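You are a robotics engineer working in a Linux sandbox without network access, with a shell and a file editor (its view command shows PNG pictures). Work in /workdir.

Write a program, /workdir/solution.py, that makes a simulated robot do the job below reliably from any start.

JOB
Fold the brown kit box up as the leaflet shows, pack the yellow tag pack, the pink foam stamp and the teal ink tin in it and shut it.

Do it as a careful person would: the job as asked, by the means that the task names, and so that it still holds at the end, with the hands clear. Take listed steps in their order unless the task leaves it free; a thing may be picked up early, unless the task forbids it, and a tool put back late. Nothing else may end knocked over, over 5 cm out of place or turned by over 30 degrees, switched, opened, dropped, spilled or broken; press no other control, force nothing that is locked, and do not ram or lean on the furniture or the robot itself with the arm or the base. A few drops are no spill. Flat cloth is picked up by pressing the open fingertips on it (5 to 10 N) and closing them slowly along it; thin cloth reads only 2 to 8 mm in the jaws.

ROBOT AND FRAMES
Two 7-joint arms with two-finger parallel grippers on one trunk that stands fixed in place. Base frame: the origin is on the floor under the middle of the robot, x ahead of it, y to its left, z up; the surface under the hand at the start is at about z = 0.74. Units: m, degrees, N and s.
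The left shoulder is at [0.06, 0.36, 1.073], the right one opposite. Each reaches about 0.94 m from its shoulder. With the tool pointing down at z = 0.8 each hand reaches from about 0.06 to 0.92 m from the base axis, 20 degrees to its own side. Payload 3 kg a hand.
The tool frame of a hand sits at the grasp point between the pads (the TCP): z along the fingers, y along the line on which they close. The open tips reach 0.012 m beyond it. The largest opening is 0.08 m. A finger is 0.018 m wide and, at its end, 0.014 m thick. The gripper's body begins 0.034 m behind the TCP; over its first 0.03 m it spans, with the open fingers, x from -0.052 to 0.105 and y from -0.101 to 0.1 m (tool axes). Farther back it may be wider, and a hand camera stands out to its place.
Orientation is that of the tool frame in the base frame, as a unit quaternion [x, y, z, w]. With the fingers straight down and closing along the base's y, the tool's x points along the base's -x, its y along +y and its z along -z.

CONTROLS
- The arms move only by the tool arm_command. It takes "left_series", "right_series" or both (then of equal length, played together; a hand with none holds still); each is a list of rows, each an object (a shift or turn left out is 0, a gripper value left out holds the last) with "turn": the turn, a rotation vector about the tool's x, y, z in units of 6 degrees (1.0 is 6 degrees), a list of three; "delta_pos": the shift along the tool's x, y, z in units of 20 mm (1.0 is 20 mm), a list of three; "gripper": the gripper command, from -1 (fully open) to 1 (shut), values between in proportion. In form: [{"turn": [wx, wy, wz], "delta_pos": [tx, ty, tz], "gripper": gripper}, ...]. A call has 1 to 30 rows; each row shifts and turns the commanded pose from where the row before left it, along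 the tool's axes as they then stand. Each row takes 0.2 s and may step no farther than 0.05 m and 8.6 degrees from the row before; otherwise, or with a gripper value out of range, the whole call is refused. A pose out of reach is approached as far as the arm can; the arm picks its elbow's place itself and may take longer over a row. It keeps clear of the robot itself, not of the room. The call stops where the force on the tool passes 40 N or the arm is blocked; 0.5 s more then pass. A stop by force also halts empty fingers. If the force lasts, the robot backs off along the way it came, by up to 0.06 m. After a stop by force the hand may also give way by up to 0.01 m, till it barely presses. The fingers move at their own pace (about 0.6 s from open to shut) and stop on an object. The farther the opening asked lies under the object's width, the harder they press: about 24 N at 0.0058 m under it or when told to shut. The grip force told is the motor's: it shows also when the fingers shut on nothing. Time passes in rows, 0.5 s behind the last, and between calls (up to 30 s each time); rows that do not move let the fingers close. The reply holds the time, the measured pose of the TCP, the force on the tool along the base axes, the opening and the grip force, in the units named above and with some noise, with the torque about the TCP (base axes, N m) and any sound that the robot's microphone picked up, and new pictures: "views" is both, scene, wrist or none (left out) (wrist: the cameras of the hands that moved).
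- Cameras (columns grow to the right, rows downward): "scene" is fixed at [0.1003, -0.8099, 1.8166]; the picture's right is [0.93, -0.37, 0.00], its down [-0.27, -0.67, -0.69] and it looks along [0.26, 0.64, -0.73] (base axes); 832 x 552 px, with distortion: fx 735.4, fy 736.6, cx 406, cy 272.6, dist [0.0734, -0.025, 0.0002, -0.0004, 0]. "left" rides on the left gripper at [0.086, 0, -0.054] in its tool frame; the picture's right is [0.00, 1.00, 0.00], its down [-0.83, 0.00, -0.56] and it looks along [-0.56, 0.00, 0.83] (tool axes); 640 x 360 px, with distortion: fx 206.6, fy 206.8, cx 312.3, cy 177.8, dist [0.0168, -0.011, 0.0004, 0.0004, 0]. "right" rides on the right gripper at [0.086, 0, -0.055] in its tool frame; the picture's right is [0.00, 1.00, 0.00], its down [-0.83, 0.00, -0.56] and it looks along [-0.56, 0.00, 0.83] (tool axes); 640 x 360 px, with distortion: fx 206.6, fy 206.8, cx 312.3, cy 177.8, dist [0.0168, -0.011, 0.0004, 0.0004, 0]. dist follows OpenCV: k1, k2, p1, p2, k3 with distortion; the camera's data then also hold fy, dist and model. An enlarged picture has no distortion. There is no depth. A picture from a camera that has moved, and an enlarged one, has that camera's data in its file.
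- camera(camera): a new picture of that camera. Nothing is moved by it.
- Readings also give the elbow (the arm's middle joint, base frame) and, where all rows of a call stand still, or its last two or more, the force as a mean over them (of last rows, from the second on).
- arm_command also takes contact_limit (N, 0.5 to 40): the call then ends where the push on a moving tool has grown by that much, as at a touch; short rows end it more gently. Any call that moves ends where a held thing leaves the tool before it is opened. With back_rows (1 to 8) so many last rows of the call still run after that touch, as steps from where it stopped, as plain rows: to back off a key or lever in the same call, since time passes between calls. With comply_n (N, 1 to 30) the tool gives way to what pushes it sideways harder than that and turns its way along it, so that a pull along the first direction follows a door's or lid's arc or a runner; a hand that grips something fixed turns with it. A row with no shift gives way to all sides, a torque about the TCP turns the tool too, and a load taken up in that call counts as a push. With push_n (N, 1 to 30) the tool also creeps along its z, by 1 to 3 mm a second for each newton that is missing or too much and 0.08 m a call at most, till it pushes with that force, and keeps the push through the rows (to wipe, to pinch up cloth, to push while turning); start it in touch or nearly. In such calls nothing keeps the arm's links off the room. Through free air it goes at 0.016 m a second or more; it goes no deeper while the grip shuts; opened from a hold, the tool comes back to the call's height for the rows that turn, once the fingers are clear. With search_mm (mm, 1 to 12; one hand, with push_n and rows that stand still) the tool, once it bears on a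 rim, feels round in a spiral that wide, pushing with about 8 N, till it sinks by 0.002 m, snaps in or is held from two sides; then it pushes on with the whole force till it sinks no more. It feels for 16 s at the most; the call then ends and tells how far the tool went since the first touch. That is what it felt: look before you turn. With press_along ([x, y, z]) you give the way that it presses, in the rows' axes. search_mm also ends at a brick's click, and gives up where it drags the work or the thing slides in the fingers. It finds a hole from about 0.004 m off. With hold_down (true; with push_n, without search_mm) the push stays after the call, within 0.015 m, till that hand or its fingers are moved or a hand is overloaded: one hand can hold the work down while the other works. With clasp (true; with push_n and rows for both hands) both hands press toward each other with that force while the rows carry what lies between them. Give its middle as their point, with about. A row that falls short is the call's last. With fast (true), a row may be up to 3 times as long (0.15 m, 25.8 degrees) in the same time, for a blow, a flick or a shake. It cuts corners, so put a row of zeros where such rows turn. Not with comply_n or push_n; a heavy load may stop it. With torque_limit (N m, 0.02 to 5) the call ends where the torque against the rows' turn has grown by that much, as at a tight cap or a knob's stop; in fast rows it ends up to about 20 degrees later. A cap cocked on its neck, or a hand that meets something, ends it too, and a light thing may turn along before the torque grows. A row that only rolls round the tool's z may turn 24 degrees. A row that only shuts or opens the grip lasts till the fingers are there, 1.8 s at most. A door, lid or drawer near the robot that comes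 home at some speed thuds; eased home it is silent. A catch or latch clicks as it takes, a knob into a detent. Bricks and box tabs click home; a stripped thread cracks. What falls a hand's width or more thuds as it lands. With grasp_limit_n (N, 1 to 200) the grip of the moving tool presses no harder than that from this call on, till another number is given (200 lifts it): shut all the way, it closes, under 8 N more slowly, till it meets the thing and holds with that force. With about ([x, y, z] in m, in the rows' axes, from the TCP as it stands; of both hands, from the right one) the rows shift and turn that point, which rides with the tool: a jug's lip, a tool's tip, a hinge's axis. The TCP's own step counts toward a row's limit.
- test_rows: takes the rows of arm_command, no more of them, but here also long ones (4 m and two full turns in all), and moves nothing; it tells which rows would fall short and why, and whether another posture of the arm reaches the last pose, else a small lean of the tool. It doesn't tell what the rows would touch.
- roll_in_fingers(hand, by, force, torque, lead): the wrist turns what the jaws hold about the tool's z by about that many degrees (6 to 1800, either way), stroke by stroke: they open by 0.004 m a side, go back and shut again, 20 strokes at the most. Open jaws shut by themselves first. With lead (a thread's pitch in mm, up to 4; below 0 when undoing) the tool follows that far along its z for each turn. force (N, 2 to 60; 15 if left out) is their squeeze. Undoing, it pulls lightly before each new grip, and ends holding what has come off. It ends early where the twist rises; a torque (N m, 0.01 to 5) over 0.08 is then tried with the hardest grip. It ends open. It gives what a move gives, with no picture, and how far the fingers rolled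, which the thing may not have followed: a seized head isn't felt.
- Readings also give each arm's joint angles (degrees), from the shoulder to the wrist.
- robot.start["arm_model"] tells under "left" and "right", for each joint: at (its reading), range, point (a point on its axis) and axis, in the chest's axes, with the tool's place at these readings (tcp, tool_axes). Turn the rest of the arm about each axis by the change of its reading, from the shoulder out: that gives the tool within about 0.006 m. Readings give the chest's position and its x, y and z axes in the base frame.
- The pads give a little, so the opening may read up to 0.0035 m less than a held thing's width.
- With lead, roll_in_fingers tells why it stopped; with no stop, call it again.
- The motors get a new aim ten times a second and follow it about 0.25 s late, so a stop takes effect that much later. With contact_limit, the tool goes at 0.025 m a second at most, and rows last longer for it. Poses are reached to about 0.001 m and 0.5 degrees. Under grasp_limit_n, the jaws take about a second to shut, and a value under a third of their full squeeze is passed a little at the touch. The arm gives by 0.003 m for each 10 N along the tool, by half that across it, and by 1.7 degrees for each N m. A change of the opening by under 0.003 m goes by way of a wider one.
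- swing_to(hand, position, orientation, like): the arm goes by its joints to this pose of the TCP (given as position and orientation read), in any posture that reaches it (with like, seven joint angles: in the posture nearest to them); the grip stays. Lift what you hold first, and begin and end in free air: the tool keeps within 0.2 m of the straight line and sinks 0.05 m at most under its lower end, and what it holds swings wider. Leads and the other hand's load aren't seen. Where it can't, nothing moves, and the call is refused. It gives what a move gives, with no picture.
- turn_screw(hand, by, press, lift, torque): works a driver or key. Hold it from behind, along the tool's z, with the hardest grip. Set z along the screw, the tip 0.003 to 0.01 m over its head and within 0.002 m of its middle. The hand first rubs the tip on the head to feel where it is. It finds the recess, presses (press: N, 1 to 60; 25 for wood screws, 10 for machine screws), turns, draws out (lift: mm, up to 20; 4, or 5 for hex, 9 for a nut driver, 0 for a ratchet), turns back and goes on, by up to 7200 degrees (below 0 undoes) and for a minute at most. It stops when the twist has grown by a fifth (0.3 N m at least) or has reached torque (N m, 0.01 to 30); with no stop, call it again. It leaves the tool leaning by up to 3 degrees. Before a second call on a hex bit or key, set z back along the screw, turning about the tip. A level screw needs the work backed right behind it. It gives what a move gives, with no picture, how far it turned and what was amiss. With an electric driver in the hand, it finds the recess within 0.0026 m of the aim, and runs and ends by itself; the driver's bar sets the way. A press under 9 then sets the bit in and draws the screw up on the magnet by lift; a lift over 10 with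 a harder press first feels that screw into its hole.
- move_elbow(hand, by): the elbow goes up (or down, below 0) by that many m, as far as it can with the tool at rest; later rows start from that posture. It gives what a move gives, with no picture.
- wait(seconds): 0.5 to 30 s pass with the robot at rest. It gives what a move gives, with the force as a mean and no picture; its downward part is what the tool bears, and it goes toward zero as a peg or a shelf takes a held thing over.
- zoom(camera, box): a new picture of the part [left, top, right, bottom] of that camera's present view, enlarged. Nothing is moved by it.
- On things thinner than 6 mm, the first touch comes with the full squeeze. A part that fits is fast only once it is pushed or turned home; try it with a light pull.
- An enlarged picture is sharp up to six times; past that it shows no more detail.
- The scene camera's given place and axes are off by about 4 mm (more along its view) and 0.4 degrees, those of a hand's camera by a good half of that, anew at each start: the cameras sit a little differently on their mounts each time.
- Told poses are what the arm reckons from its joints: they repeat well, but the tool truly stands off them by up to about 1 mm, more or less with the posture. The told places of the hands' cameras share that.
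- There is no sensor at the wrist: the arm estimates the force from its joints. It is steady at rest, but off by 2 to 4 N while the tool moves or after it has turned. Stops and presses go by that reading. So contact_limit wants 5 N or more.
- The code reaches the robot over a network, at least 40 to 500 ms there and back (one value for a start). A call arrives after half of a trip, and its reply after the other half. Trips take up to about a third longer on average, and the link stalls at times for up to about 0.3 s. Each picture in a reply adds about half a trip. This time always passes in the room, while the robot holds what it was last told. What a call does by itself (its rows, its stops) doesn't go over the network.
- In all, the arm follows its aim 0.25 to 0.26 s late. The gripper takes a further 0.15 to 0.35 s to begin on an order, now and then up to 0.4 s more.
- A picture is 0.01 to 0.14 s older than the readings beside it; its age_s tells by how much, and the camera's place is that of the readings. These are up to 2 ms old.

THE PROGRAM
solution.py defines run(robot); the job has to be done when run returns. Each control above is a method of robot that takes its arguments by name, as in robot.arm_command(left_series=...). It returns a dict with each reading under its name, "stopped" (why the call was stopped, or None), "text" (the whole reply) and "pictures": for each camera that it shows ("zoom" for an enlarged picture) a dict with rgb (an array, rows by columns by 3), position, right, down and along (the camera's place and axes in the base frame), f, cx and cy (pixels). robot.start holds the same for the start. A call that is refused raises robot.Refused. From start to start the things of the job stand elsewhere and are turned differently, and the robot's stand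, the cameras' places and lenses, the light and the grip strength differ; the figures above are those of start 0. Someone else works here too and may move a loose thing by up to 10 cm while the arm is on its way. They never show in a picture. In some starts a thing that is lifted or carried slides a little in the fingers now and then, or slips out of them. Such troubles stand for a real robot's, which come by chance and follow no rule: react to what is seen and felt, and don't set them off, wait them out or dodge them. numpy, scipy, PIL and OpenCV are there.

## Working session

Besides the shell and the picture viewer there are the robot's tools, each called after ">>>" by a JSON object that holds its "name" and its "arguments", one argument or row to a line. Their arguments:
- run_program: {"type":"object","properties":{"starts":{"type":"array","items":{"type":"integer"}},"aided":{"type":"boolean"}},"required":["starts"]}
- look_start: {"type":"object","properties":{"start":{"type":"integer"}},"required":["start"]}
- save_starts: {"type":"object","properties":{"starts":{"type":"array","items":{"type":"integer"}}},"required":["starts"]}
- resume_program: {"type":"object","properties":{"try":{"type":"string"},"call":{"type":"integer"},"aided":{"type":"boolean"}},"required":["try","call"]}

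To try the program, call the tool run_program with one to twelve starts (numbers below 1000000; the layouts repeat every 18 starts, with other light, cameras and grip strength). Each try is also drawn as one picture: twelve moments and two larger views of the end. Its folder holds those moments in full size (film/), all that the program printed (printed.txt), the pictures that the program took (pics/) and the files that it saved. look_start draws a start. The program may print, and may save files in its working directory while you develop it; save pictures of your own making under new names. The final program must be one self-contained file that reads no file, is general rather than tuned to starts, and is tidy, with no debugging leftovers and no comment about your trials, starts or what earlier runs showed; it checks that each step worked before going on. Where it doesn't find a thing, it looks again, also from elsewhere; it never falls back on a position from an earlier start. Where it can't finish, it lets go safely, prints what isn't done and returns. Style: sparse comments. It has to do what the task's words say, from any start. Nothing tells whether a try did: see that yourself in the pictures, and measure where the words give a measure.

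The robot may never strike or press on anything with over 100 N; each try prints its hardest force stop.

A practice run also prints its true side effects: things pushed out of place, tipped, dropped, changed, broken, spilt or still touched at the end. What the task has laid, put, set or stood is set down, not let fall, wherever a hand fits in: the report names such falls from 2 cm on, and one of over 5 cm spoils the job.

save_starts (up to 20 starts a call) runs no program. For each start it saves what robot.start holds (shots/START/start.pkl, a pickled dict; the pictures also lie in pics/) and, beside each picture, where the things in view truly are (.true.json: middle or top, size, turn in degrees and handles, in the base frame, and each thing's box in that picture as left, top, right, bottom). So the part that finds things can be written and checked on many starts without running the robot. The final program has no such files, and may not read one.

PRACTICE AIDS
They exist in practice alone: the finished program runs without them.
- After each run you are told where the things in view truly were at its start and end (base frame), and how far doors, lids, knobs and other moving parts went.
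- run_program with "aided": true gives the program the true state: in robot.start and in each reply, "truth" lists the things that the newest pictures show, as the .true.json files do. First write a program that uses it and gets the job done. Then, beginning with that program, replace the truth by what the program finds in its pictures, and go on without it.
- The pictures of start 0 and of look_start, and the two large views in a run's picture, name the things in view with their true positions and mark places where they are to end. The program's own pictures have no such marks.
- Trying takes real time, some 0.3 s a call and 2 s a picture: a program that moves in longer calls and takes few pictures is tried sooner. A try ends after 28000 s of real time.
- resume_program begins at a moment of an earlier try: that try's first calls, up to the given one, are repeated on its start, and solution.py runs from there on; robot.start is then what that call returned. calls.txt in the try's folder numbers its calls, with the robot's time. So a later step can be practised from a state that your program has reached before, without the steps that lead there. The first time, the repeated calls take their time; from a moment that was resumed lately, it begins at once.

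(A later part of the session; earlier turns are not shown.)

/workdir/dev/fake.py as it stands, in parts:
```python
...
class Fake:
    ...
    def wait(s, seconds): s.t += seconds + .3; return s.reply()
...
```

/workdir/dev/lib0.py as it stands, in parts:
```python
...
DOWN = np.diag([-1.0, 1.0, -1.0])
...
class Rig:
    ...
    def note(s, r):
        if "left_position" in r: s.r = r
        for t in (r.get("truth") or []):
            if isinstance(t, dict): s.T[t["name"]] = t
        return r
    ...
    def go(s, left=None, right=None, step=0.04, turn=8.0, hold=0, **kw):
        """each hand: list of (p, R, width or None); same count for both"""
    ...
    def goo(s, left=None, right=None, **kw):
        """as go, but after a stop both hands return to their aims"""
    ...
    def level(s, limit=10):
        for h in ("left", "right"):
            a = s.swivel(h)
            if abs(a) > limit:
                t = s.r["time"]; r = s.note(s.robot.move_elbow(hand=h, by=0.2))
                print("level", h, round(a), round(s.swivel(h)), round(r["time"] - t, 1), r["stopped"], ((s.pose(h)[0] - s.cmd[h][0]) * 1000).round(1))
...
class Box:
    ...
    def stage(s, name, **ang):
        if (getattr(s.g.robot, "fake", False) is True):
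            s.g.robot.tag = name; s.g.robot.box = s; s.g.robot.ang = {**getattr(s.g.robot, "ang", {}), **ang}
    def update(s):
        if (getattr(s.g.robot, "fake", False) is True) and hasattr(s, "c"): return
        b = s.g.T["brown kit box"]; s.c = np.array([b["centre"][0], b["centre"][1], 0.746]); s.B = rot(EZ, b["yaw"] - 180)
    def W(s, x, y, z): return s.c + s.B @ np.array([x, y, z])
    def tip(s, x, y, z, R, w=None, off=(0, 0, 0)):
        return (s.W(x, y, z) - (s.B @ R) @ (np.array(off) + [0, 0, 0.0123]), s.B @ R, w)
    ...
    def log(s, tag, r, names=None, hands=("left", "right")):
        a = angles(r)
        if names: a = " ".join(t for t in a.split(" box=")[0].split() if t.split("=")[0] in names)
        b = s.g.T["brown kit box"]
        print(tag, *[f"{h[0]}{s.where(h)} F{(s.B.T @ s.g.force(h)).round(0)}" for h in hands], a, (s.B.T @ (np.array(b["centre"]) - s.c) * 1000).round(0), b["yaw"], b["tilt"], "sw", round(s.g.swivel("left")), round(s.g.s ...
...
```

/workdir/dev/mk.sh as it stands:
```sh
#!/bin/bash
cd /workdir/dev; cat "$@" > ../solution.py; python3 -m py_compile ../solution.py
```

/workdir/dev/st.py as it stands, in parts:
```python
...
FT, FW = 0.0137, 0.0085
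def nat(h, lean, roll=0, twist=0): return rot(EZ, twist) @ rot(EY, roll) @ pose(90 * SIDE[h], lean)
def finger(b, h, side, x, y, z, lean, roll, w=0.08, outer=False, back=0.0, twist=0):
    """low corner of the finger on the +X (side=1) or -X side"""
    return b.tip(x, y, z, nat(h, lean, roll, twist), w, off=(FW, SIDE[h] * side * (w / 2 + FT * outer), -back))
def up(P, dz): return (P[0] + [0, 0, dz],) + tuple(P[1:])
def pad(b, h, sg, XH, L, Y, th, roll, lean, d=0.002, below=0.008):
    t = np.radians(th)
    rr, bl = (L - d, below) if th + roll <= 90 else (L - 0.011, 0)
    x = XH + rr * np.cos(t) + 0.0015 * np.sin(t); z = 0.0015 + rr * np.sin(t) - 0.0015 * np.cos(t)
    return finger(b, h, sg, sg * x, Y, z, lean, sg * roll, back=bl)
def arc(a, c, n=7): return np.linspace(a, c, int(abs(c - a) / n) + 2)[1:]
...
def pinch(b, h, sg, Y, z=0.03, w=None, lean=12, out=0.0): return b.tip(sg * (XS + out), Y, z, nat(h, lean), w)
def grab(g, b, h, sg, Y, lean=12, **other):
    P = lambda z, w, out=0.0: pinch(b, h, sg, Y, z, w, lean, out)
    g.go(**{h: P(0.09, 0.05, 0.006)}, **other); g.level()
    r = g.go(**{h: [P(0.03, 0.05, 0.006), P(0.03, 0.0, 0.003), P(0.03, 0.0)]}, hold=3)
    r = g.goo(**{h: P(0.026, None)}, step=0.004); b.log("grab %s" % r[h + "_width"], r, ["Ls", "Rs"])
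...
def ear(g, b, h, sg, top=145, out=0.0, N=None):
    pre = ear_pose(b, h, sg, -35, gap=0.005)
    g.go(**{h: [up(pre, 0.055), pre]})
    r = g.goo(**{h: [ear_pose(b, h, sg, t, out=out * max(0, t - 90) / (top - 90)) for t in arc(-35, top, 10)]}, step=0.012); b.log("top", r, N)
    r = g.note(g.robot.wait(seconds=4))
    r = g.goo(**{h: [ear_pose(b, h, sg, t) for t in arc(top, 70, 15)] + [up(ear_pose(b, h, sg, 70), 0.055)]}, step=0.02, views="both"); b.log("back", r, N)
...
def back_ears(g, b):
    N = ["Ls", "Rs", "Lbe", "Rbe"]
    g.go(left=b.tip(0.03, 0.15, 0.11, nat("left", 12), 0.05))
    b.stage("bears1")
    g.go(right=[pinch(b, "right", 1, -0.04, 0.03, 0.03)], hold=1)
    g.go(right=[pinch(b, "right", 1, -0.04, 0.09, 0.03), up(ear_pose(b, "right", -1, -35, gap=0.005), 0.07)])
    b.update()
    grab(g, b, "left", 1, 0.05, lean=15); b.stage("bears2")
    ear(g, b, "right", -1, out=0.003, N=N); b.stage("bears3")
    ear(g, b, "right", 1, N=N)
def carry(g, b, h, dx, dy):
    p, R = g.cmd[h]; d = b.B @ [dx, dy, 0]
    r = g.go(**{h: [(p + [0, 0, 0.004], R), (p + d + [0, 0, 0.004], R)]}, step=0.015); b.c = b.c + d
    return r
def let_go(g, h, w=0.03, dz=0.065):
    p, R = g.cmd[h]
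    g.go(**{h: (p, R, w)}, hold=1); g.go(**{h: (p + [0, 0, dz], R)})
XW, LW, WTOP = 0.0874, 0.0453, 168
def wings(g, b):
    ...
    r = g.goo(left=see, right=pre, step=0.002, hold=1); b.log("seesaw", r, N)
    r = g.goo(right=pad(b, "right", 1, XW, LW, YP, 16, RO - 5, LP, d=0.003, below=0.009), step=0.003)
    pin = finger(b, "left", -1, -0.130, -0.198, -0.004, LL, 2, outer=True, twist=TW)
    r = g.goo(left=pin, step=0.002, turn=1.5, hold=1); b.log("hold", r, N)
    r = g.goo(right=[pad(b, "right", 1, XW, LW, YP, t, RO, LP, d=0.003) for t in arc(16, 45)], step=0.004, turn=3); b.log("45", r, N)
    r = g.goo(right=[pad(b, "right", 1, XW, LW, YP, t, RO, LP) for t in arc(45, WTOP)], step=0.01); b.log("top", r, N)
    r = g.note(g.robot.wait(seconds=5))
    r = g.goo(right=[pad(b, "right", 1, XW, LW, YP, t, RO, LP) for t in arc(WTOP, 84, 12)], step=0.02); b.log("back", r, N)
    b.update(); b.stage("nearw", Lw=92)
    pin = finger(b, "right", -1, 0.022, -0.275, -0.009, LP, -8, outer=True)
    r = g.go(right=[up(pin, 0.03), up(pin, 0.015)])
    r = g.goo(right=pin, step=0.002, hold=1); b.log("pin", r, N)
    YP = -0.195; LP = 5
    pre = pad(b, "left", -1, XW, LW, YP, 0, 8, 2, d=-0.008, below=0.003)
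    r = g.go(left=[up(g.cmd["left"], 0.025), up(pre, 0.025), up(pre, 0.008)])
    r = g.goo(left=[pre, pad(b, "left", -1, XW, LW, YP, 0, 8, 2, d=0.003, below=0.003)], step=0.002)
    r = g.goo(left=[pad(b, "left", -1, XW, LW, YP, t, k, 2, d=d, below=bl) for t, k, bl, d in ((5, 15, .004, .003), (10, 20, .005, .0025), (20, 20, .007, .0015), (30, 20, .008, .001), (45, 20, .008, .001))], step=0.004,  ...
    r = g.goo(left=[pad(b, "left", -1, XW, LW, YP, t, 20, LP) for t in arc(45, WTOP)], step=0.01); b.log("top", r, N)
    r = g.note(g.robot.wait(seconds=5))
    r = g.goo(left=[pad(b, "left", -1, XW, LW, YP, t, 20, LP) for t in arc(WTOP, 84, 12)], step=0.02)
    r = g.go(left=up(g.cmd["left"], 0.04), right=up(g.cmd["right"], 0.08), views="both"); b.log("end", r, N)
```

```bash
cd /workdir/dev; python - <<'E'
s = open('st.py').read()
s = s.replace('    b.update(); b.stage("nearw", Lw=92)\n', 'def nearw(g, b):\n    N = ["Bw", "Lid", "Lw", "Rw"]; LP = 20\n    b.update(); b.stage("nearw", Lw=92)\n')
s = s.replace('finger(b, "right", -1, 0.022, -0.275, -0.009, LP, -8, outer=True)', 'finger(b, "right", -1, 0.012, -0.308, -0.009, LP, -8, outer=True)')
s = s.replace("YP = -0.195; LP = 5", "YP = -0.192; LP = 10")
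s += '''
YL, LF = -0.2875, 0.0475
def push_pose(b, X, YH, zh, L, th, lean=25, gap=0.0, deep=0.009, inset=0.011):
    """right hand, shut, behind a panel hinged at (YH, zh) that points to -Y at th = 0"""
    t = np.radians(th); rr, bl = (L + gap, deep) if th + lean <= 90 else (L - inset, 0)
    return b.tip(X, YH - rr * np.cos(t) - 0.0015 * np.sin(t), zh + rr * np.sin(t) - 0.0015 * np.cos(t), nat("right", lean), 0.0, off=(-FW, 0, -bl))
def flap(g, b):
    N = ["Bw", "Lid", "Lw", "Rw", "Fl"]; X = -0.052; Y = -0.222
    b.update(); b.stage("flap1", Rw=92)
    P = lambda z, w, inn=0.0, roll=0: b.tip(-XW + inn, Y, z, nat("left", 5, roll), w)
    F = lambda th, lean=25, **k: push_pose(b, X, YL, 0.0015, LF, th, lean, **k)
    g.go(left=P(0.075, 0.05), right=up(F(20, gap=0.02), 0.05)); g.level()
    r = g.go(left=[P(0.007, 0.05), P(0.007, 0.0)], right=[up(F(20, gap=0.02), 0.01)], hold=3); b.log("grab %s" % r["left_width"], r, N)
    r = g.goo(left=P(0.03, None), right=F(20, gap=0.02), step=0.006); b.log("lift", r, N); print(g.T["brown kit box lid flap"]["centre"])
    r = g.goo(right=F(20, gap=0.002), step=0.004); b.log("under", r, N)
    r = g.goo(left=P(-0.005, None, roll=3), right=F(20, gap=-0.002), step=0.003, hold=1); b.log("lowered", r, N)
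    r = g.goo(right=[F(t, gap=-0.002) for t in arc(20, 60, 5)], step=0.005); b.log("60", r, N)
    r = g.goo(right=[F(t) for t in arc(60, 90, 5)], step=0.005); b.log("90", r, N)
    r = g.goo(right=[F(t) for t in arc(90, 66, 10)] + [F(40, gap=0.012)], step=0.01); b.log("back", r, N)
    let_go(g, "left", 0.04, 0.085)
    b.update(); b.stage("flap2", Fl=55)
    grab(g, b, "left", -1, 0.04, lean=15)
    r = g.goo(right=[F(t) for t in arc(40, 150, 7)] + [F(t, 25 - (t - 150) * 0.6) for t in arc(150, 176, 5)], step=0.008); b.log("top", r, N)
    r = g.note(g.robot.wait(seconds=5)); b.log("top", r, N)
    r = g.goo(right=[F(t, 15) for t in arc(176, 85, 12)] + [up(F(80, 15, inset=0), 0.02)], step=0.02, views="both"); b.log("back", r, N)
YB, ZB, LB, LD = -0.0815, 0.0546, 0.2075, 0.153
def back_wall(g, b):
    N = ["Lbe", "Rbe", "Bw", "Lid", "Lw", "Rw", "Fl"]; X = -0.05
    b.stage("backwall", Fl=100)
    F = lambda th, lean=25, **k: push_pose(b, X, YB, 0.0015, LB, th, lean, **{"deep": 0.013, "inset": 0.013, **k})
    g.go(right=[up(F(6.5, gap=0.018), 0.06), F(6.5, gap=0.018)])
    r = g.goo(left=pinch(b, "left", -1, 0.04, 0.03 + 0.02, lean=15 + 6), step=0.006, turn=2); b.log("lift", r, N); print(g.T["brown kit box lid flap"]["centre"])
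    r = g.goo(right=F(6.5, gap=0.002), step=0.004); b.log("under", r, N)
    r = g.goo(left=pinch(b, "left", -1, 0.04, 0.024, lean=15), right=F(7, gap=-0.001), step=0.003, turn=1.5, hold=1); b.log("lowered", r, N)
    for a, c in ((7, 30), (30, 60), (60, 90), (90, 98)):
        b.stage("bw%d" % c, Bw=min(c, 90))
        r = g.goo(right=[F(t, gap=-0.001) for t in arc(a, c, 4)], step=0.015); b.log("bw%d" % c, r, N)
    r = g.note(g.robot.wait(seconds=5)); b.log("top", r, N)
    r = g.goo(right=[F(t, gap=0.003) for t in arc(98, 30, 8)], step=0.03, views="both"); b.log("back", r, N)
'''
open('st.py', 'w').write(s)
E
cat > m.py <<'E'
def dry(robot):
    g = Rig(robot); b = Box(g); b.c = b.W(-.08, 0, 0)
    g.go(left=b.tip(-0.05, 0.076, 0.12, DOWN, 0.0), right=pinch(b, "right", 1, -0.04, 0.09)); g.level()
    b.stage("bears", Ls=90, Rs=90, Lfe=90, Rfe=90, Fw=90, Wt=90, Iw=90); back_ears(g, b)
    b.stage("carry", Lbe=85, Rbe=85); g.go(right=up(g.cmd["right"], .02)); carry(g, b, "left", 0, 0.08); let_go(g, "left")
    wings(g, b); nearw(g, b); flap(g, b); back_wall(g, b)
def run(robot):
    g = Rig(robot); b = Box(g)
    p, R = g.cmd["left"]; g.cmd["left"] = (p - [0, 0, .007], R)
    nearw(g, b); flap(g, b); back_wall(g, b)
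E
./mk.sh lib0.py st.py m.py; python fake.py 3 | tail -9; cat ../runs/037_start3/calls.txt | tail -12
```

```text
100 226.3 s arm_command
101 228.2 s arm_command
102 231.0 s arm_command
103 235.2 s arm_command
104 240.7 s wait
105 242.9 s arm_command
106 244.6 s arm_command
107 246.9 s arm_command
108 248.9 s arm_command
109 251.4 s arm_command
110 254.4 s arm_command
111 255.2 s arm_commandmultiprocessing.pool.RemoteTraceback: 
"""
Traceback (most recent call last):
  File "/workdir/dev/fake.py", line 86, in one
    with contextlib.redirect_stdout(io.StringIO()): getattr(m, 'dry', m.run)(f)
                                                    ~~~~~~~~~~~~~~~~~~~~~~~~^^^
  File "/workdir/solution.py", line 361, in dry
    wings(g, b); nearw(g, b); flap(g, b); back_wall(g, b)
                              ~~~~^^^^^^
  File "/workdir/solution.py", line 330, in flap
    r = g.goo(left=P(0.03, None), right=F(20, gap=0.02), step=0.006); b.log("lift", r, N); print(g.T["brown kit box lid flap"]["centre"])
                                                                                                 ~~~^^^^^^^^^^^^^^^^^^^^^^^^^^
KeyError: 'brown kit box lid flap'
"""

The above exception was the direct cause of the following exception:

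Traceback (most recent call last):
  File "/workdir/dev/fake.py", line 91, in <module>
    with Pool(2) as p: res = p.map(one, L)
                             ~~~~~^^^^^^^^
KeyError: 'brown kit box lid flap'
```

```bash
cd /workdir/dev; sed -i 's/print(g.T\["brown kit box lid flap"\]\["centre"\])/print(g.T.get("brown kit box lid flap", {}).get("centre"))/' st.py; ./mk.sh lib0.py st.py m.py; python fake.py 3 | tail -9
```

```text
nearw    swl=5@3 swr=9@3 arm=37:body-l5b@3 boxl=0:cam-Rbe@3 zl=28:body@3 zr=14:cam@3
flap1    swl=11@3 swr=6@3 arm=0:l6-l5b@3 hand=14:block-block@3 boxl=0:body-Rw@3 zr=9:cam@3
flap2    swl=13@3 swr=8@3 boxl=9:body-Wt@3 boxr=2:body-Rw@3 zr=26:cam@3
backwall swl=18@3 swr=5@3 wall=79@3 boxl=7:body-Wt@3 boxr=13:body-Fl@3 zr=13:cam@3
bw30     swl=13@3 swr=5@3 boxl=7:body-Wt@3 boxr=0:block-Fl@3
bw60     swl=13@3 swr=2@3 boxl=7:body-Wt@3
bw90     swl=13@3 swr=1@3 boxl=7:body-Wt@3
bw98     swl=13@3 swr=2@3 boxl=7:body-Wt@3
time 162 {'left': array([  4.4086,  25.2897,  29.3075, 147.1958,  11.3038,   2.0615, -67.8375]), 'right': array([   1.4806,    9.7703,   11.5492,  145.7224,   50.4123,   30.0008, -125.6279])}
```

```bash
cd /workdir/dev; python - <<'E'
s = open('st.py').read()
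s = s.replace("""[pad(b, "left", -1, XW, LW, YP, t, 20, LP) for t in arc(45, WTOP)]""", """[pad(b, "left", -1, XW, LW, YP, t, 20, LP if t < 135 else 4) for t in arc(45, WTOP)]""")
s = s.replace("""[pad(b, "left", -1, XW, LW, YP, t, 20, LP) for t in arc(WTOP, 84, 12)]""", """[pad(b, "left", -1, XW, LW, YP, t, 20, 4) for t in arc(WTOP, 84, 12)]""")
s = s.replace("X = -0.052; Y = -0.222", "X = -0.052; Y = -0.215").replace('nat("left", 5, roll), w)', 'nat("left", 7, roll), w)')
s = s.replace("arc(60, 90, 5)], step=0.005); b.log(\"90\"", "arc(60, 88, 5)], step=0.005); b.log(\"90\"").replace("[F(t) for t in arc(90, 66, 10)]", "[F(t) for t in arc(88, 66, 10)]")
s = s.replace("[F(t, 25 - (t - 150) * 0.6) for t in arc(150, 176, 5)]", "[b.tip(X, -0.261, 0.002, nat('right', 25), 0.0, off=(FW, 0, 0))]")
s = s.replace("[F(t, 15) for t in arc(176, 85, 12)] + [up(F(80, 15, inset=0), 0.02)]", "[F(t) for t in arc(160, 85, 12)] + [up(F(80, inset=0), 0.02)]")
open('st.py', 'w').write(s)
E
./mk.sh lib0.py st.py m.py; python fake.py 3 | tail -9 | head -4
```

```text
nearw    swl=5@3 swr=9@3 arm=33:body-l5b@3 boxl=7:cam-Rs@3 zl=28:body@3 zr=14:cam@3
flap1    swl=11@3 swr=6@3 arm=4:l6-l5b@3 hand=20:block-block@3 boxl=0:body-Rw@3 zr=9:cam@3
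flap2    swl=12@3 swr=9@3 boxl=9:body-Wt@3 boxr=2:body-Rw@3 zr=11:cam@3
backwall swl=18@3 swr=7@3 wall=80@3 boxl=7:body-Wt@3 boxr=13:body-Fl@3 zr=13:cam@3
```

>>> {"name": "resume_program", "arguments": {
  "try": "037_start3",
  "call": 105,
  "aided": true
}}

```text
start 3: the program ran to its end; ended at 328 s after 35 calls; force stops 0; side effects: kit box right side is still touched; picture: runs/038_start3/film.png
truly, at the start (base frame, m): brown kit box middle [0.609, -0.034, 0.747], turned -177.0 degrees; yellow tag pack middle [0.66, 0.283, 0.755], turned 99.0 degrees; brown kit box inside top [0.609, -0.035, 0.749], turned -177.0 degrees; pink foam stamp middle [0.553, 0.217, 0.756], turned -99.0 degrees; teal ink tin middle [0.542, 0.294, 0.756], turned -83.0 degrees; brown kit box right side middle [0.491, -0.039, 0.747], turned to 0.0 degrees (shut 90.0, open 0.0); brown kit box right front ear middle [0.486, 0.068, 0.747], turned to -0.0 degrees (shut 90.0, open 0.0); brown kit box right back ear middle [0.496, -0.147, 0.747], turned to 0.0 degrees (shut 90.0, open 0.0); brown kit box inner wall middle [0.601, 0.134, 0.747], turned to -0.0 degrees (shut 90.0, open 0.0); brown kit box wall top middle [0.602, 0.104, 0.747], turned to -0.0 degrees (shut 90.0, open 0.0); brown kit box front wall middle [0.604, 0.074, 0.747], turned to -0.0 degrees (shut 90.0, open 0.0); brown kit box back wall middle [0.614, -0.142, 0.747], turned to -0.0 degrees (shut 90.0, open 0.0); brown kit box right lid wing middle [0.512, -0.253, 0.747], turned to 0.0 degrees (shut 90.0, open 0.0); brown kit box left front ear middle [0.722, 0.079, 0.747], turned to -0.0 degrees (shut 90.0, open 0.0); brown kit box lid middle [0.619, -0.245, 0.747], turned to 0.0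 degrees (shut 90.0, open 0.0); black work board middle [0.7, -0.051, 0.743], turned -87.0 degrees
truly, at the end (base frame, m): brown kit box middle [0.545, 0.041, 0.748], turned -180.0 degrees; brown kit box right side middle [0.454, 0.041, 0.774], turned to 90.3 degrees (shut 90.0, open 0.0); brown kit box lid flap middle [0.546, -0.233, 0.806], turned to 100.6 degrees (shut 90.0, open 0.0); brown kit box right lid wing middle [0.46, -0.166, 0.789], turned to 93.1 degrees (shut 90.0, open 0.0); brown kit box inner wall middle [0.545, 0.116, 0.775], turned to 89.3 degrees (shut 90.0, open 0.0); brown kit box wall top middle [0.545, 0.12, 0.801], turned to 89.9 degrees (shut 90.0, open 0.0); brown kit box lid middle [0.546, -0.168, 0.768], turned to 10.2 degrees (shut 90.0, open 0.0); brown kit box right back ear middle [0.483, -0.039, 0.774], turned to 86.6 degrees (shut 90.0, open 0.0); brown kit box left lid wing middle [0.631, -0.166, 0.789], turned to 95.5 degrees (shut 90.0, open 0.0); brown kit box back wall middle [0.545, -0.067, 0.749], turned to 3.3 degrees (shut 90.0, open 0.0); brown kit box left side middle [0.637, 0.042, 0.774], turned to 89.2 degrees (shut 90.0, open 0.0); brown kit box left back ear middle [0.608, -0.041, 0.775], turned to 81.1 degrees (shut 90.0, open 0.0); black work board middle [0.7, -0.051, 0.743], turned -87.0 degrees; leaflet middle [0.872, -0.043, 0.879], turned -87.0 degrees
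truly, parts that move: brown kit box right side turns from 90 (shut) to 0 (open) degrees: 0 at the start, 0 to 90.5 on the way, 90.3 at the end; brown kit box right front ear turns from 90 (shut) to 0 (open) degrees: -0 at the start, -0 to 90.4 on the way, 89.6 at the end; brown kit box right back ear turns from 90 (shut) to 0 (open) degrees: 0 at the start, -11.5 to 150.3 on the way, 86.6 at the end; brown kit box inner wall turns from 90 (shut) to 0 (open) degrees: -0 at the start, -0 to 89.3 on the way, 89.3 at the end; brown kit box wall top turns from 90 (shut) to 0 (open) degrees: -0 at the start, -0 to 90.1 on the way, 89.9 at the end; brown kit box front wall turns from 90 (shut) to 0 (open) degrees: -0 at the start, -0 to 90.5 on the way, 89.5 at the end; brown kit box back wall turns from 90 (shut) to 0 (open) degrees: -0 at the start, -2.1 to 17.5 on the way, 3.3 at the end; brown kit box right lid wing turns from 90 (shut) to 0 (open) degrees: 0 at the start, -9 to 163.6 on the way, 93.1 at the end
.] r[ -52.1 -337.4    3.7] F[ 2. -3. -2.] Bw=-0 Lid=0 Lw=96 Rw=94 Fl=14 [-0.  1.  2.] 179.0 0 sw 10 10
60 l[ -85.4 -215.1    7. ] F[-7.  4. 23.] r[ -52.  -317.2   29.1] F[ 0. -1.  0.] Bw=-0 Lid=0 Lw=96 Rw=93 Fl=59 [-0.  1.  2.] 179.0 0 sw 10 8
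90 l[ -85.  -215.     7.1] F[-6.  3. 23.] r[ -52.3 -299.9   34.8] F[-1. -3. -0.] Bw=-0 Lid=0 Lw=96 Rw=94 Fl=86 [0. 0. 2.] 180.0 0 sw 10 8
back l[ -84.8 -215.5    7.1] F[-5.  3. 22.] r[ -52.5 -338.5   27.2] F[-1.  1.  3.] Bw=-0 Lid=0 Lw=96 Rw=93 Fl=42 [0. 0. 2.] 180.0 0 sw 10 8
SHORT left 12 3
SHORT left 13 2
grab 0.0025 l[-90.9  39.5  29.8] F[-0. -2.  3.] r[ -58.3 -337.9   26.9] F[-0.  2.  0.] Ls=90 Rs=90 [1. 1. 2.] 180.0 0 sw 12 8
top l[-90.5  39.9  29.8] F[-2. -1.  9.] r[ -52.  -256.8    9.5] F[-2. -6.  8.] Bw=0 Lid=-0 Lw=96 Rw=93 Fl=172 [1. 2. 2.] -180.0 0 sw 12 12
top l[-90.5  40.3  29.8] F[-1. -0.  8.] r[ -51.8 -256.3    9.5] F[-0. -5.  8.] Bw=0 Lid=-0 Lw=96 Rw=93 Fl=172 [1. 2. 2.] -180.0 0 sw 13 12
back l[-90.6  39.6  29.8] F[ 1. -3.  5.] r[ -52.6 -305.9   64.9] F[-1.  1.  1.] Bw=0 Lid=-0 Lw=96 Rw=93 Fl=101 [1. 1. 2.] -180.0 0 sw 12 6
lift l[-90.3  40.   49.7] F[-2. -2. -1.] r[ -50.  -309.    10.8] F[-1.  2.  1.] Lbe=81 Rbe=87 Bw=-2 Lid=-0 Lw=96 Rw=93 Fl=101 [ 1. -1. 25.] 180.0 6 sw 17 10
[0.545, -0.241, 0.815]
under l[-90.7  40.   50. ] F[-1. -1. -0.] r[ -49.5 -293.6    8.8] F[-2. -0.  1.] Lbe=81 Rbe=87 Bw=-1 Lid=-0 Lw=96 Rw=93 Fl=115 [ 1. -1. 26.] -180.0 6 sw 17 11
lowered l[-90.4  39.4  29.8] F[-3. -1. 18.] r[ -50.  -290.5   11.2] F[-2. -3.  1.] Lbe=81 Rbe=87 Bw=4 Lid=4 Lw=96 Rw=93 Fl=101 [1. 1. 2.] -180.0 0 sw 12 11
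bw30 l[-90.4  39.5  29.7] F[-2. -1. 15.] r[ -50.4 -264.5   89.1] F[-2. -0.  0.] Lbe=81 Rbe=87 Bw=18 Lid=16 Lw=96 Rw=93 Fl=101 [1. 1. 2.] -180.0 0 sw 12 5
bw60 l[-90.3  39.5  29.7] F[-3. -1. 16.] r[ -50.9 -189.3  165.5] F[-1.  1.  0.] Lbe=81 Rbe=87 Bw=2 Lid=9 Lw=96 Rw=93 Fl=101 [1. 1. 2.] -180.0 0 sw 12 1
bw90 l[-90.2  39.4  29.7] F[-4. -1. 19.] r[-50.3 -92.2 193.2] F[-1.  2.  0.] Lbe=81 Rbe=87 Bw=3 Lid=10 Lw=96 Rw=93 Fl=101 [1. 1. 2.] -180.0 0 sw 12 2
bw98 l[-90.2  39.3  29.6] F[ 0. -1. 11.] r[-50.6 -64.9 191.3] F[-0.  1.  0.] Lbe=81 Rbe=87 Bw=3 Lid=10 Lw=96 Rw=93 Fl=101 [1. 1. 2.] -180.0 0 sw 12 4
top l[-90.2  39.2  29.5] F[-0. -2. 10.] r[-50.6 -65.  191.5] F[-0.  2.  0.] Lbe=81 Rbe=87 Bw=3 Lid=10 Lw=96 Rw=93 Fl=101 [1. 1. 2.] -180.0 0 sw 12 4
back l[-90.1  39.2  29.5] F[-1. -3. 15.] r[ -50.2 -268.7   90.6] F[-1.  1.  2.] Lbe=81 Rbe=87 Bw=3 Lid=10 Lw=96 Rw=93 Fl=101 [1. 0. 2.] -180.0 0 sw 12 4
```

```bash
cd /workdir/dev; head -12 ../runs/038_start3/printed.txt | cut -c1-200; tail -16 ../runs/038_start3/calls.txt
```

```text
pin l[ -78.  -178.8    3.9] F[-3. -1. 18.] r[  64.7 -300.    10.4] F[-4.  3. 21.] Bw=-0 Lid=0 Lw=96 Rw=0 [0. 0. 1.] -178.0 0 sw 3 10
45 l[ -83.9 -196.2   34. ] F[-10.   2.  -2.] r[  67.3 -300.8   10.7] F[ 3.  1. 20.] Bw=-2 Lid=-4 Lw=96 Rw=19 [13. -1. 22.] -180.0 0 sw -5 10
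top l[ -16.4 -198.1   24.6] F[-0. -1.  6.] r[  67.3 -300.9   10.7] F[ 3.  2. 20.] Bw=-0 Lid=0 Lw=96 Rw=162 [15. -1.  1.] 180.0 0 sw -4 10
end l[ -54.8 -196.7   86. ] F[-1. -2. -0.] r[  64.5 -300.2   81.3] F[-2.  2.  1.] Bw=-0 Lid=0 Lw=96 Rw=96 [14. -0.  1.] 179.0 0 sw -3 7
SHORT left 6 2
grab 0.0025 l[ -87.4 -215.1    7.6] F[-0. -2.  0.] r[ -52.6 -355.3   21.8] F[-2. -0.  1.] Bw=-0 Lid=0 Lw=96 Rw=90 Fl=0 [-2. -0.  1.] 179.0 0 sw 9 7
lift l[ -87.5 -215.3   30.1] F[-1. -2. -1.] r[ -51.9 -355.5   11.3] F[-1.  2.  1.] Bw=0 Lid=-0 Lw=96 Rw=83 Fl=0 [-2. -0. 13.] 179.0 7 sw 8 8
[0.538, -0.269, 0.76]
under l[ -87.5 -215.4   30.1] F[-1. -2. -1.] r[ -51.8 -338.8    4.8] F[-0.  1.  1.] Bw=0 Lid=-0 Lw=96 Rw=83 Fl=0 [-3. -0. 13.] 179.0 7 sw 8 10
lowered l[ -85.9 -214.8    7.1] F[-8.  6. 24.] r[ -52.1 -337.4    3.7] F[ 2. -3. -2.] Bw=-0 Lid=0 Lw=96 Rw=94 Fl=14 [-0.  1.  2.] 179.0 0 sw 10 10
60 l[ -85.4 -215.1    7. ] F[-7.  4. 23.] r[ -52.  -317.2   29.1] F[ 0. -1.  0.] Bw=-0 Lid=0 Lw=96 Rw=93 Fl=59 [-0.  1.  2.] 179.0 0 sw 10 8
90 l[ -85.  -215.     7.1] F[-6.  3. 23.] r[ -52.3 -299.9   34.8] F[-1. -3. -0.] Bw=-0 Lid=0 Lw=96 Rw=94 Fl=86 [0. 0. 2.] 180.0 0 sw 10 8
125 290.4 s arm_command
126 293.1 s arm_command
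127 293.9 s arm_command
128 298.4 s arm_command
129 304.0 s wait
130 306.4 s arm_command
131 307.6 s arm_command
132 308.9 s arm_command
133 310.3 s arm_command
134 312.9 s arm_command
135 314.6 s arm_command
136 316.8 s arm_command
137 318.9 s arm_command
138 320.1 s arm_command
139 325.6 s wait
140 328.0 s arm_command
```

View /workdir/runs/038_start3/film.png

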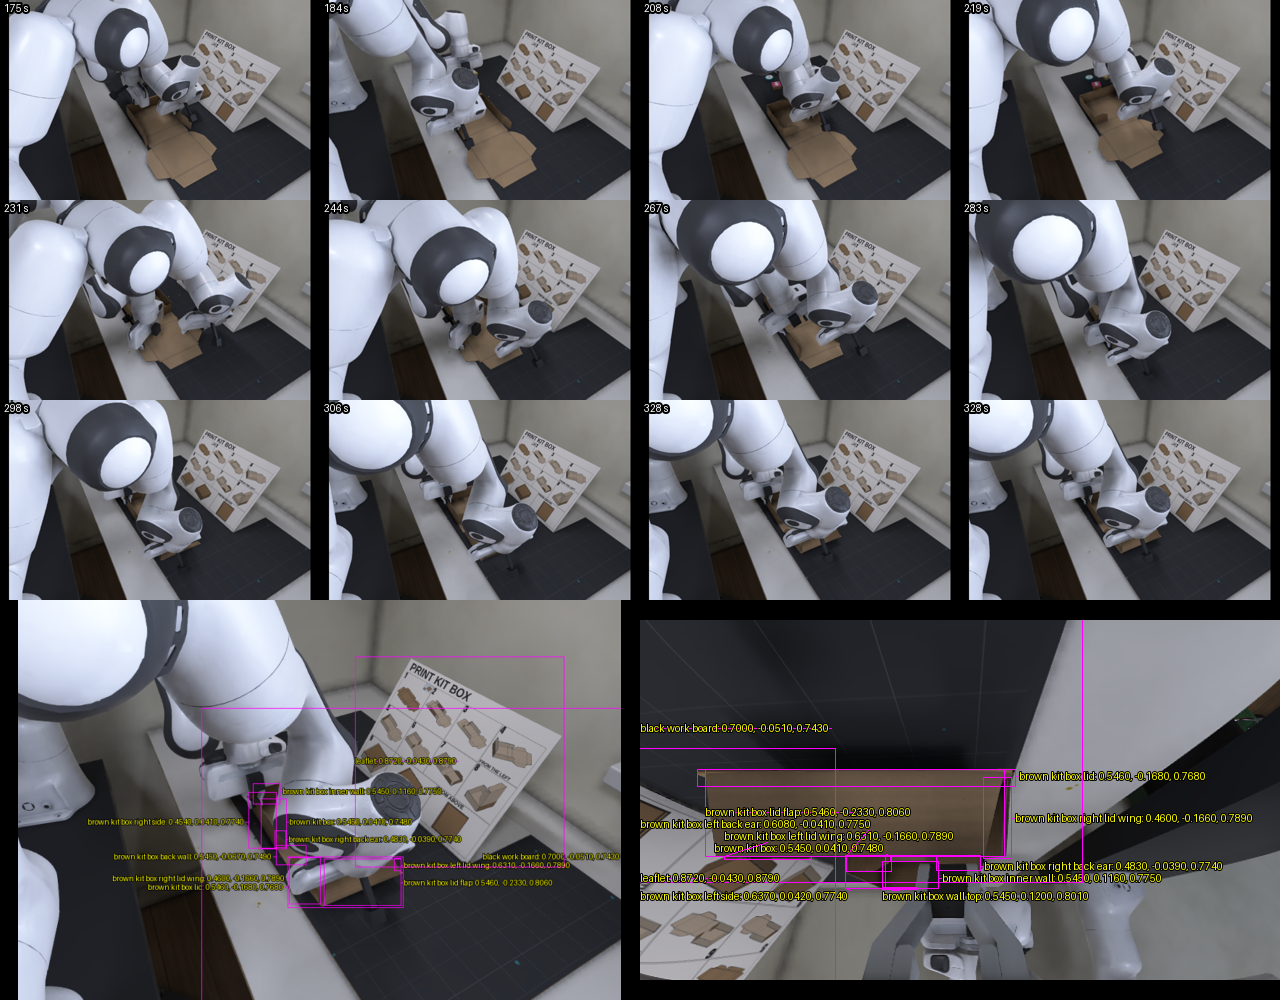

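```bash
cd /workdir/dev; python - <<'E'
s = open('st.py').read()
s = s.replace('finger(b, "right", -1, 0.012, -0.308, -0.009, LP, -8, outer=True)', 'finger(b, "right", -1, 0.0, -0.283, -0.010, LP, -8, outer=True)').replace('"Rw"]; LP = 20', '"Rw"]; LP = 22')
s = s.replace('ear(g, b, "right", -1, out=0.003, N=N)', 'ear(g, b, "right", -1, top=158, N=N)').replace('ear(g, b, "right", 1, N=N)', 'ear(g, b, "right", 1, top=160, N=N)')
s += '''
def lid_pose(b, X, ph, r=0.138, press=0.0):
    t = np.radians(ph); lean = 25 - 15 * np.clip(ph / 70, 0, 1); k = np.clip((ph - 70) / 15, 0, 1)
    return b.tip(X, YB + r * np.sin(t) - 0.0015 * np.cos(t) - 0.017 * k, ZB + r * np.cos(t) + 0.0015 * np.sin(t) - press - 0.003 * k * 0, nat("right", lean), 0.0, off=(-FW + 2 * FW * k, 0, 0))
def shut(g, b):
    N = ["Lbe", "Rbe", "Bw", "Lid", "Lw", "Rw", "Fl"]; X = -0.02
    b.stage("shut", Bw=45)
    let_go(g, "left", 0.03, 0.045); b.update()
    top = lambda z, y=0.0: b.tip(0.0, 0.078 + y, z, nat("left", 22), 0.0, off=(FW, 0, 0))
    g.go(left=[up(top(0.064), 0.015), top(0.064)], hold=1)
    r = g.goo(left=top(0.046), step=0.002); b.log("held", r, N)
    F = lambda th, **k: push_pose(b, X, YB, 0.0015, LB, th, 25, **{"deep": 0.016, "inset": 0.016, **k})
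    r = g.goo(right=[F(t) for t in arc(30, 90, 6)], step=0.02); b.log("up", r, N)
    b.stage("shut2", Bw=90)
    r = g.goo(right=[lid_pose(b, X, t) for t in arc(0, 40, 5)], step=0.012, views="both"); b.log("40", r, N)
    b.stage("shut3", Lid=40)
    r = g.go(left=[top(0.06), top(0.065, 0.04), top(0.1, 0.12)]); b.log("free", r, N)
    for a, c in ((40, 55), (55, 65), (65, 75), (75, 85), (85, 90), (90, 93)):
        b.stage("shut%d" % c, Lid=min(c, 90))
        r = g.goo(right=[lid_pose(b, X, t) for t in arc(a, c, 3)], step=0.006); b.log(str(c), r, N)
    r = g.note(g.robot.wait(seconds=5)); b.log("top", r, N); print(r["text"][-60:])
    r = g.go(right=up(g.cmd["right"], 0.02), step=0.004); b.log("up", r, N)
    r = g.go(right=up(g.cmd["right"], 0.12), views="both"); b.log("up", r, N)
    r = g.note(g.robot.wait(seconds=5)); b.log("top", r, N)
'''
open('st.py', 'w').write(s)
E
cat > m.py <<'E'
def dry(robot):
    g = Rig(robot); b = Box(g); b.c = b.W(-.08, 0, 0)
    g.go(left=b.tip(-0.05, 0.076, 0.12, DOWN, 0.0), right=pinch(b, "right", 1, -0.04, 0.09)); g.level()
    b.stage("bears", Ls=90, Rs=90, Lfe=90, Rfe=90, Fw=90, Wt=90, Iw=90); back_ears(g, b)
    b.stage("carry", Lbe=85, Rbe=85); g.go(right=up(g.cmd["right"], .02)); carry(g, b, "left", 0, 0.08); let_go(g, "left")
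    wings(g, b); nearw(g, b); flap(g, b); back_wall(g, b); shut(g, b)
def run(robot):
    g = Rig(robot); b = Box(g)
    p, R = g.cmd["right"]; g.cmd["right"] = (p - [0, 0, .003], R)
    g.go(left=[up(g.cmd["left"], 0.012), b.tip(-0.04, 0.14, 0.085, DOWN)])
    back_ears(g, b)
    carry(g, b, "left", 0, 0.08); let_go(g, "left"); b.update()
    wings(g, b); nearw(g, b); flap(g, b); back_wall(g, b); shut(g, b)
E
./mk.sh lib0.py st.py m.py; python fake.py 3 | tail -18
```

```text
nearw    swl=5@3 swr=10@3 arm=21:l6-l5b@3 hand=28:block-body@3 boxl=7:cam-Rs@3 boxr=11:body-Lw@3 zl=28:body@3 zr=9:cam@3
flap1    swl=11@3 swr=7@3 arm=4:l6-l5b@3 hand=20:block-block@3 boxl=0:body-Rw@3 zr=9:cam@3
flap2    swl=12@3 swr=9@3 boxl=9:body-Wt@3 boxr=2:body-Rw@3 zr=11:cam@3
backwall swl=18@3 swr=8@3 wall=80@3 boxl=7:body-Wt@3 boxr=13:body-Fl@3 zr=13:cam@3
bw30     swl=12@3 swr=7@3 boxl=7:body-Wt@3 boxr=0:block-Fl@3
bw60     swl=12@3 swr=3@3 boxl=7:body-Wt@3
bw90     swl=12@3 swr=1@3 boxl=7:body-Wt@3
bw98     swl=12@3 swr=3@3 boxl=7:body-Wt@3
shut     swl=18@3 swr=3@3 wall=64@3 boxl=7:body-Wt@3
shut2    swl=18@3 swr=6@3 wall=65@3 arm=34:l5b-block@3 boxr=0:body-Fl@3
shut3    swl=17@3 swr=6@3 wall=28@3 boxl=13:block-Fl@3
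shut55   swl=12@3 swr=7@3 wall=28@3
shut65   swl=12@3 swr=7@3 wall=28@3
shut75   swl=12@3 swr=7@3 wall=28@3
shut85   swl=12@3 swr=7@3 wall=28@3
shut90   swl=12@3 swr=7@3 wall=28@3
shut93   swl=12@3 swr=7@3 wall=28@3
time 200 {'left': array([ -40.4564,   14.9779,   51.4461,  145.3033,   26.427 ,   22.4627, -101.7293]), 'right': array([ 29.3478,  19.5456,  15.3124, 114.1699,   3.8784,  40.4702, -52.2862])}
```

>>> {"name": "resume_program", "arguments": {
  "try": "034_start3",
  "call": 78,
  "aided": true
}}

```text
start 3: the program crashed; ended at 258 s after 33 calls; force stops 0; side effects: kit box lid is still touched; kit box right dust is still touched; picture: runs/039_start3/film.png
truly, at the start (base frame, m): brown kit box middle [0.609, -0.034, 0.747], turned -177.0 degrees; yellow tag pack middle [0.66, 0.283, 0.755], turned 99.0 degrees; brown kit box inside top [0.609, -0.035, 0.749], turned -177.0 degrees; pink foam stamp middle [0.553, 0.217, 0.756], turned -99.0 degrees; teal ink tin middle [0.542, 0.294, 0.756], turned -83.0 degrees; brown kit box right side middle [0.491, -0.039, 0.747], turned to 0.0 degrees (shut 90.0, open 0.0); brown kit box right front ear middle [0.486, 0.068, 0.747], turned to -0.0 degrees (shut 90.0, open 0.0); brown kit box right back ear middle [0.496, -0.147, 0.747], turned to 0.0 degrees (shut 90.0, open 0.0); brown kit box inner wall middle [0.601, 0.134, 0.747], turned to -0.0 degrees (shut 90.0, open 0.0); brown kit box wall top middle [0.602, 0.104, 0.747], turned to -0.0 degrees (shut 90.0, open 0.0); brown kit box front wall middle [0.604, 0.074, 0.747], turned to -0.0 degrees (shut 90.0, open 0.0); brown kit box back wall middle [0.614, -0.142, 0.747], turned to -0.0 degrees (shut 90.0, open 0.0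); brown kit box right lid wing middle [0.512, -0.253, 0.747], turned to 0.0 degrees (shut 90.0, open 0.0); brown kit box left front ear middle [0.722, 0.079, 0.747], turned to -0.0 degrees (shut 90.0, open 0.0); brown kit box lid middle [0.619, -0.245, 0.747], turned to 0.0 degrees (shut 90.0, open 0.0); black work board middle [0.7, -0.051, 0.743], turned -87.0 degrees
truly, at the end (base frame, m): brown kit box middle [0.535, 0.041, 0.747], turned -179.0 degrees; yellow tag pack middle [0.66, 0.283, 0.755], turned 99.0 degrees; brown kit box inside top [0.535, 0.039, 0.749], turned -179.0 degrees; pink foam stamp middle [0.553, 0.217, 0.756], turned -99.0 degrees; teal ink tin middle [0.543, 0.294, 0.756], turned -83.0 degrees; brown kit box right lid wing middle [0.444, -0.176, 0.766], turned to 64.8 degrees (shut 90.0, open 0.0); brown kit box lid flap middle [0.541, -0.269, 0.748], turned to 1.9 degrees (shut 90.0, open 0.0); brown kit box left lid wing middle [0.625, -0.172, 0.768], turned to 95.2 degrees (shut 90.0, open 0.0); brown kit box lid middle [0.539, -0.171, 0.747], turned to -0.0 degrees (shut 90.0, open 0.0); brown kit box right back ear middle [0.474, -0.037, 0.774], turned to 93.1 degrees (shut 90.0, open 0.0); brown kit box back wall middle [0.537, -0.068, 0.747], turned to -0.0 degrees (shut 90.0, open 0.0); brown kit box left back ear middle [0.599, -0.037, 0.774], turned to 89.5 degrees (shut 90.0, open 0.0); brown kit box right side middle [0.443, 0.039, 0.774], turned to 89.2 degrees (shut 90.0, open 0.0); black work board middle [0.7, -0.051, 0.743], turned -87.0 degrees; brown kit box left side middle [0.627, 0.043, 0.774], turned to 90.1 degrees (shut 90.0, open 0.0); brown kit box right front ear middle [0.471, 0.118, 0.774], turned to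 89.6 degrees (shut 90.0, open 0.0)
truly, parts that move: brown kit box right side turns from 90 (shut) to 0 (open) degrees: 0 at the start, 0 to 89.3 on the way, 89.2 at the end; brown kit box right front ear turns from 90 (shut) to 0 (open) degrees: -0 at the start, -0 to 90.4 on the way, 89.6 at the end; brown kit box right back ear turns from 90 (shut) to 0 (open) degrees: 0 at the start, -11.5 to 161.2 on the way, 93.1 at the end; brown kit box inner wall turns from 90 (shut) to 0 (open) degrees: -0 at the start, -0 to 89.2 on the way, 89.2 at the end; brown kit box wall top turns from 90 (shut) to 0 (open) degrees: -0 at the start, -0 to 90.1 on the way, 90 at the end; brown kit box front wall turns from 90 (shut) to 0 (open) degrees: -0 at the start, -0 to 90.5 on the way, 89.5 at the end; brown kit box back wall turns from 90 (shut) to 0 (open) degrees: -0 at the start, -0.1 to 0.1 on the way, -0 at the end; brown kit box right lid wing turns from 90 (shut) to 0 (open) degrees: 0 at the start, -9.3 to 64.8 on the way, 64.8 at the end
5. -0.  8.] r[-135.4 -102.6   99.9] F[-2.  1. -0.] Ls=90 Rs=89 [ 1. -0.  2.] -177.0 0 sw 10 0
top l[93.  50.  30.3] F[-3. -1.  8.] r[-60.3 -43.2  29. ] F[-2.  0.  0.] Ls=90 Rs=89 Lbe=-12 Rbe=161 [ 2. -0.  1.] -177.0 0 sw 11 7
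back l[93.2 50.2 30.2] F[-2. -2.  7.] r[ -55.6 -106.3   84.7] F[-1.  1.  0.] Ls=90 Rs=89 Rbe=93 [ 2. -0.  2.] -177.0 0 sw 11 3
top l[93.  50.  30.2] F[-1. -2. 10.] r[ 57.4 -41.4  28.5] F[-1.  0. -1.] Ls=90 Rs=89 Lbe=155 Rbe=93 [ 2. -0.  2.] -177.0 0 sw 11 11
back l[93.2 50.1 30.2] F[-0. -2.  8.] r[  52.1 -106.3   83.7] F[-0.  2. -0.] Ls=90 Lbe=90 Rbe=93 [ 2. -1.  1.] -177.0 0 sw 11 9
seesaw l[ -79. -179.    4.] F[-4.  1. 14.] r[  98.6 -248.3   19.6] F[-0.  2.  0.] Bw=-0 Lid=-0 Lw=0 Rw=-9 [0. 0. 6.] -177.0 2 sw -2 9
hold l[ -79.7 -179.8    3.8] F[-6.  1. 19.] r[  89.3 -251.4   16.9] F[ 9. -3. -3.] Bw=-0 Lid=0 Lw=14 Rw=0 [ 1. -2.  2.] -178.0 0 sw 3 9
45 l[ -79.8 -179.8    3.7] F[-6.  2. 19.] r[  79.7 -251.8   40.3] F[ 7. -3.  0.] Bw=-0 Lid=0 Lw=43 Rw=0 [ 1. -2.  2.] -178.0 0 sw 3 8
top l[ -79.6 -179.9    3.8] F[-5.  1. 18.] r[  15.3 -251.5   28.8] F[-2.  2.  5.] Bw=-0 Lid=0 Lw=162 Rw=0 [ 2. -2.  1.] -178.0 0 sw 3 8
back l[ -78.7 -180.2    3.9] F[-4.  0. 18.] r[  53.2 -251.4   51.3] F[-2.  0. -1.] Bw=-0 Lid=0 Lw=95 Rw=0 [ 3. -2.  1.] -178.0 0 sw 2 8
pin l[ -78.3 -179.2    3.9] F[-4. -0. 18.] r[  51.  -275.7   10.1] F[-1.  2. 20.] Bw=-0 Lid=0 Lw=95 Rw=0 [0. 0. 1.] -178.0 0 sw 3 15
45 l[ -82.3 -198.9   36.8] F[-10.   2.  -0.] r[  51.8 -276.1   10.3] F[ 2.  2. 21.] Bw=-0 Lid=-0 Lw=95 Rw=36 [ 5. -0.  2.] -179.0 0 sw -6 15
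TEXT  the arm would meet the other arm; short by 0.004 m and 0.0 degrees)']
Traceback (most recent call last):
  File "solution.py", line 392, in run
    wings(g, b); nearw(g, b); flap(g, b); back_wall(g, b); shut(g, b)
                 ~~~~~^^^^^^
  File "solution.py", line 313, in nearw
    r = g.goo(left=[pad(b, "left", -1, XW, LW, YP, t, 20, LP if t < 135 else 4) for t in arc(45, WTOP)], step=0.01); b.log("top", r, N)
  File "solution.py", line 73, in goo
    r = s.go(left=left, right=right, **kw)
  File "solution.py", line 58, in go
    if "short" in r["text"] and not r["stopped"]: raise RuntimeError("short")
                                                  ^^^^^^^^^^^^^^^^^^^^^^^^^^^
RuntimeError: short
```

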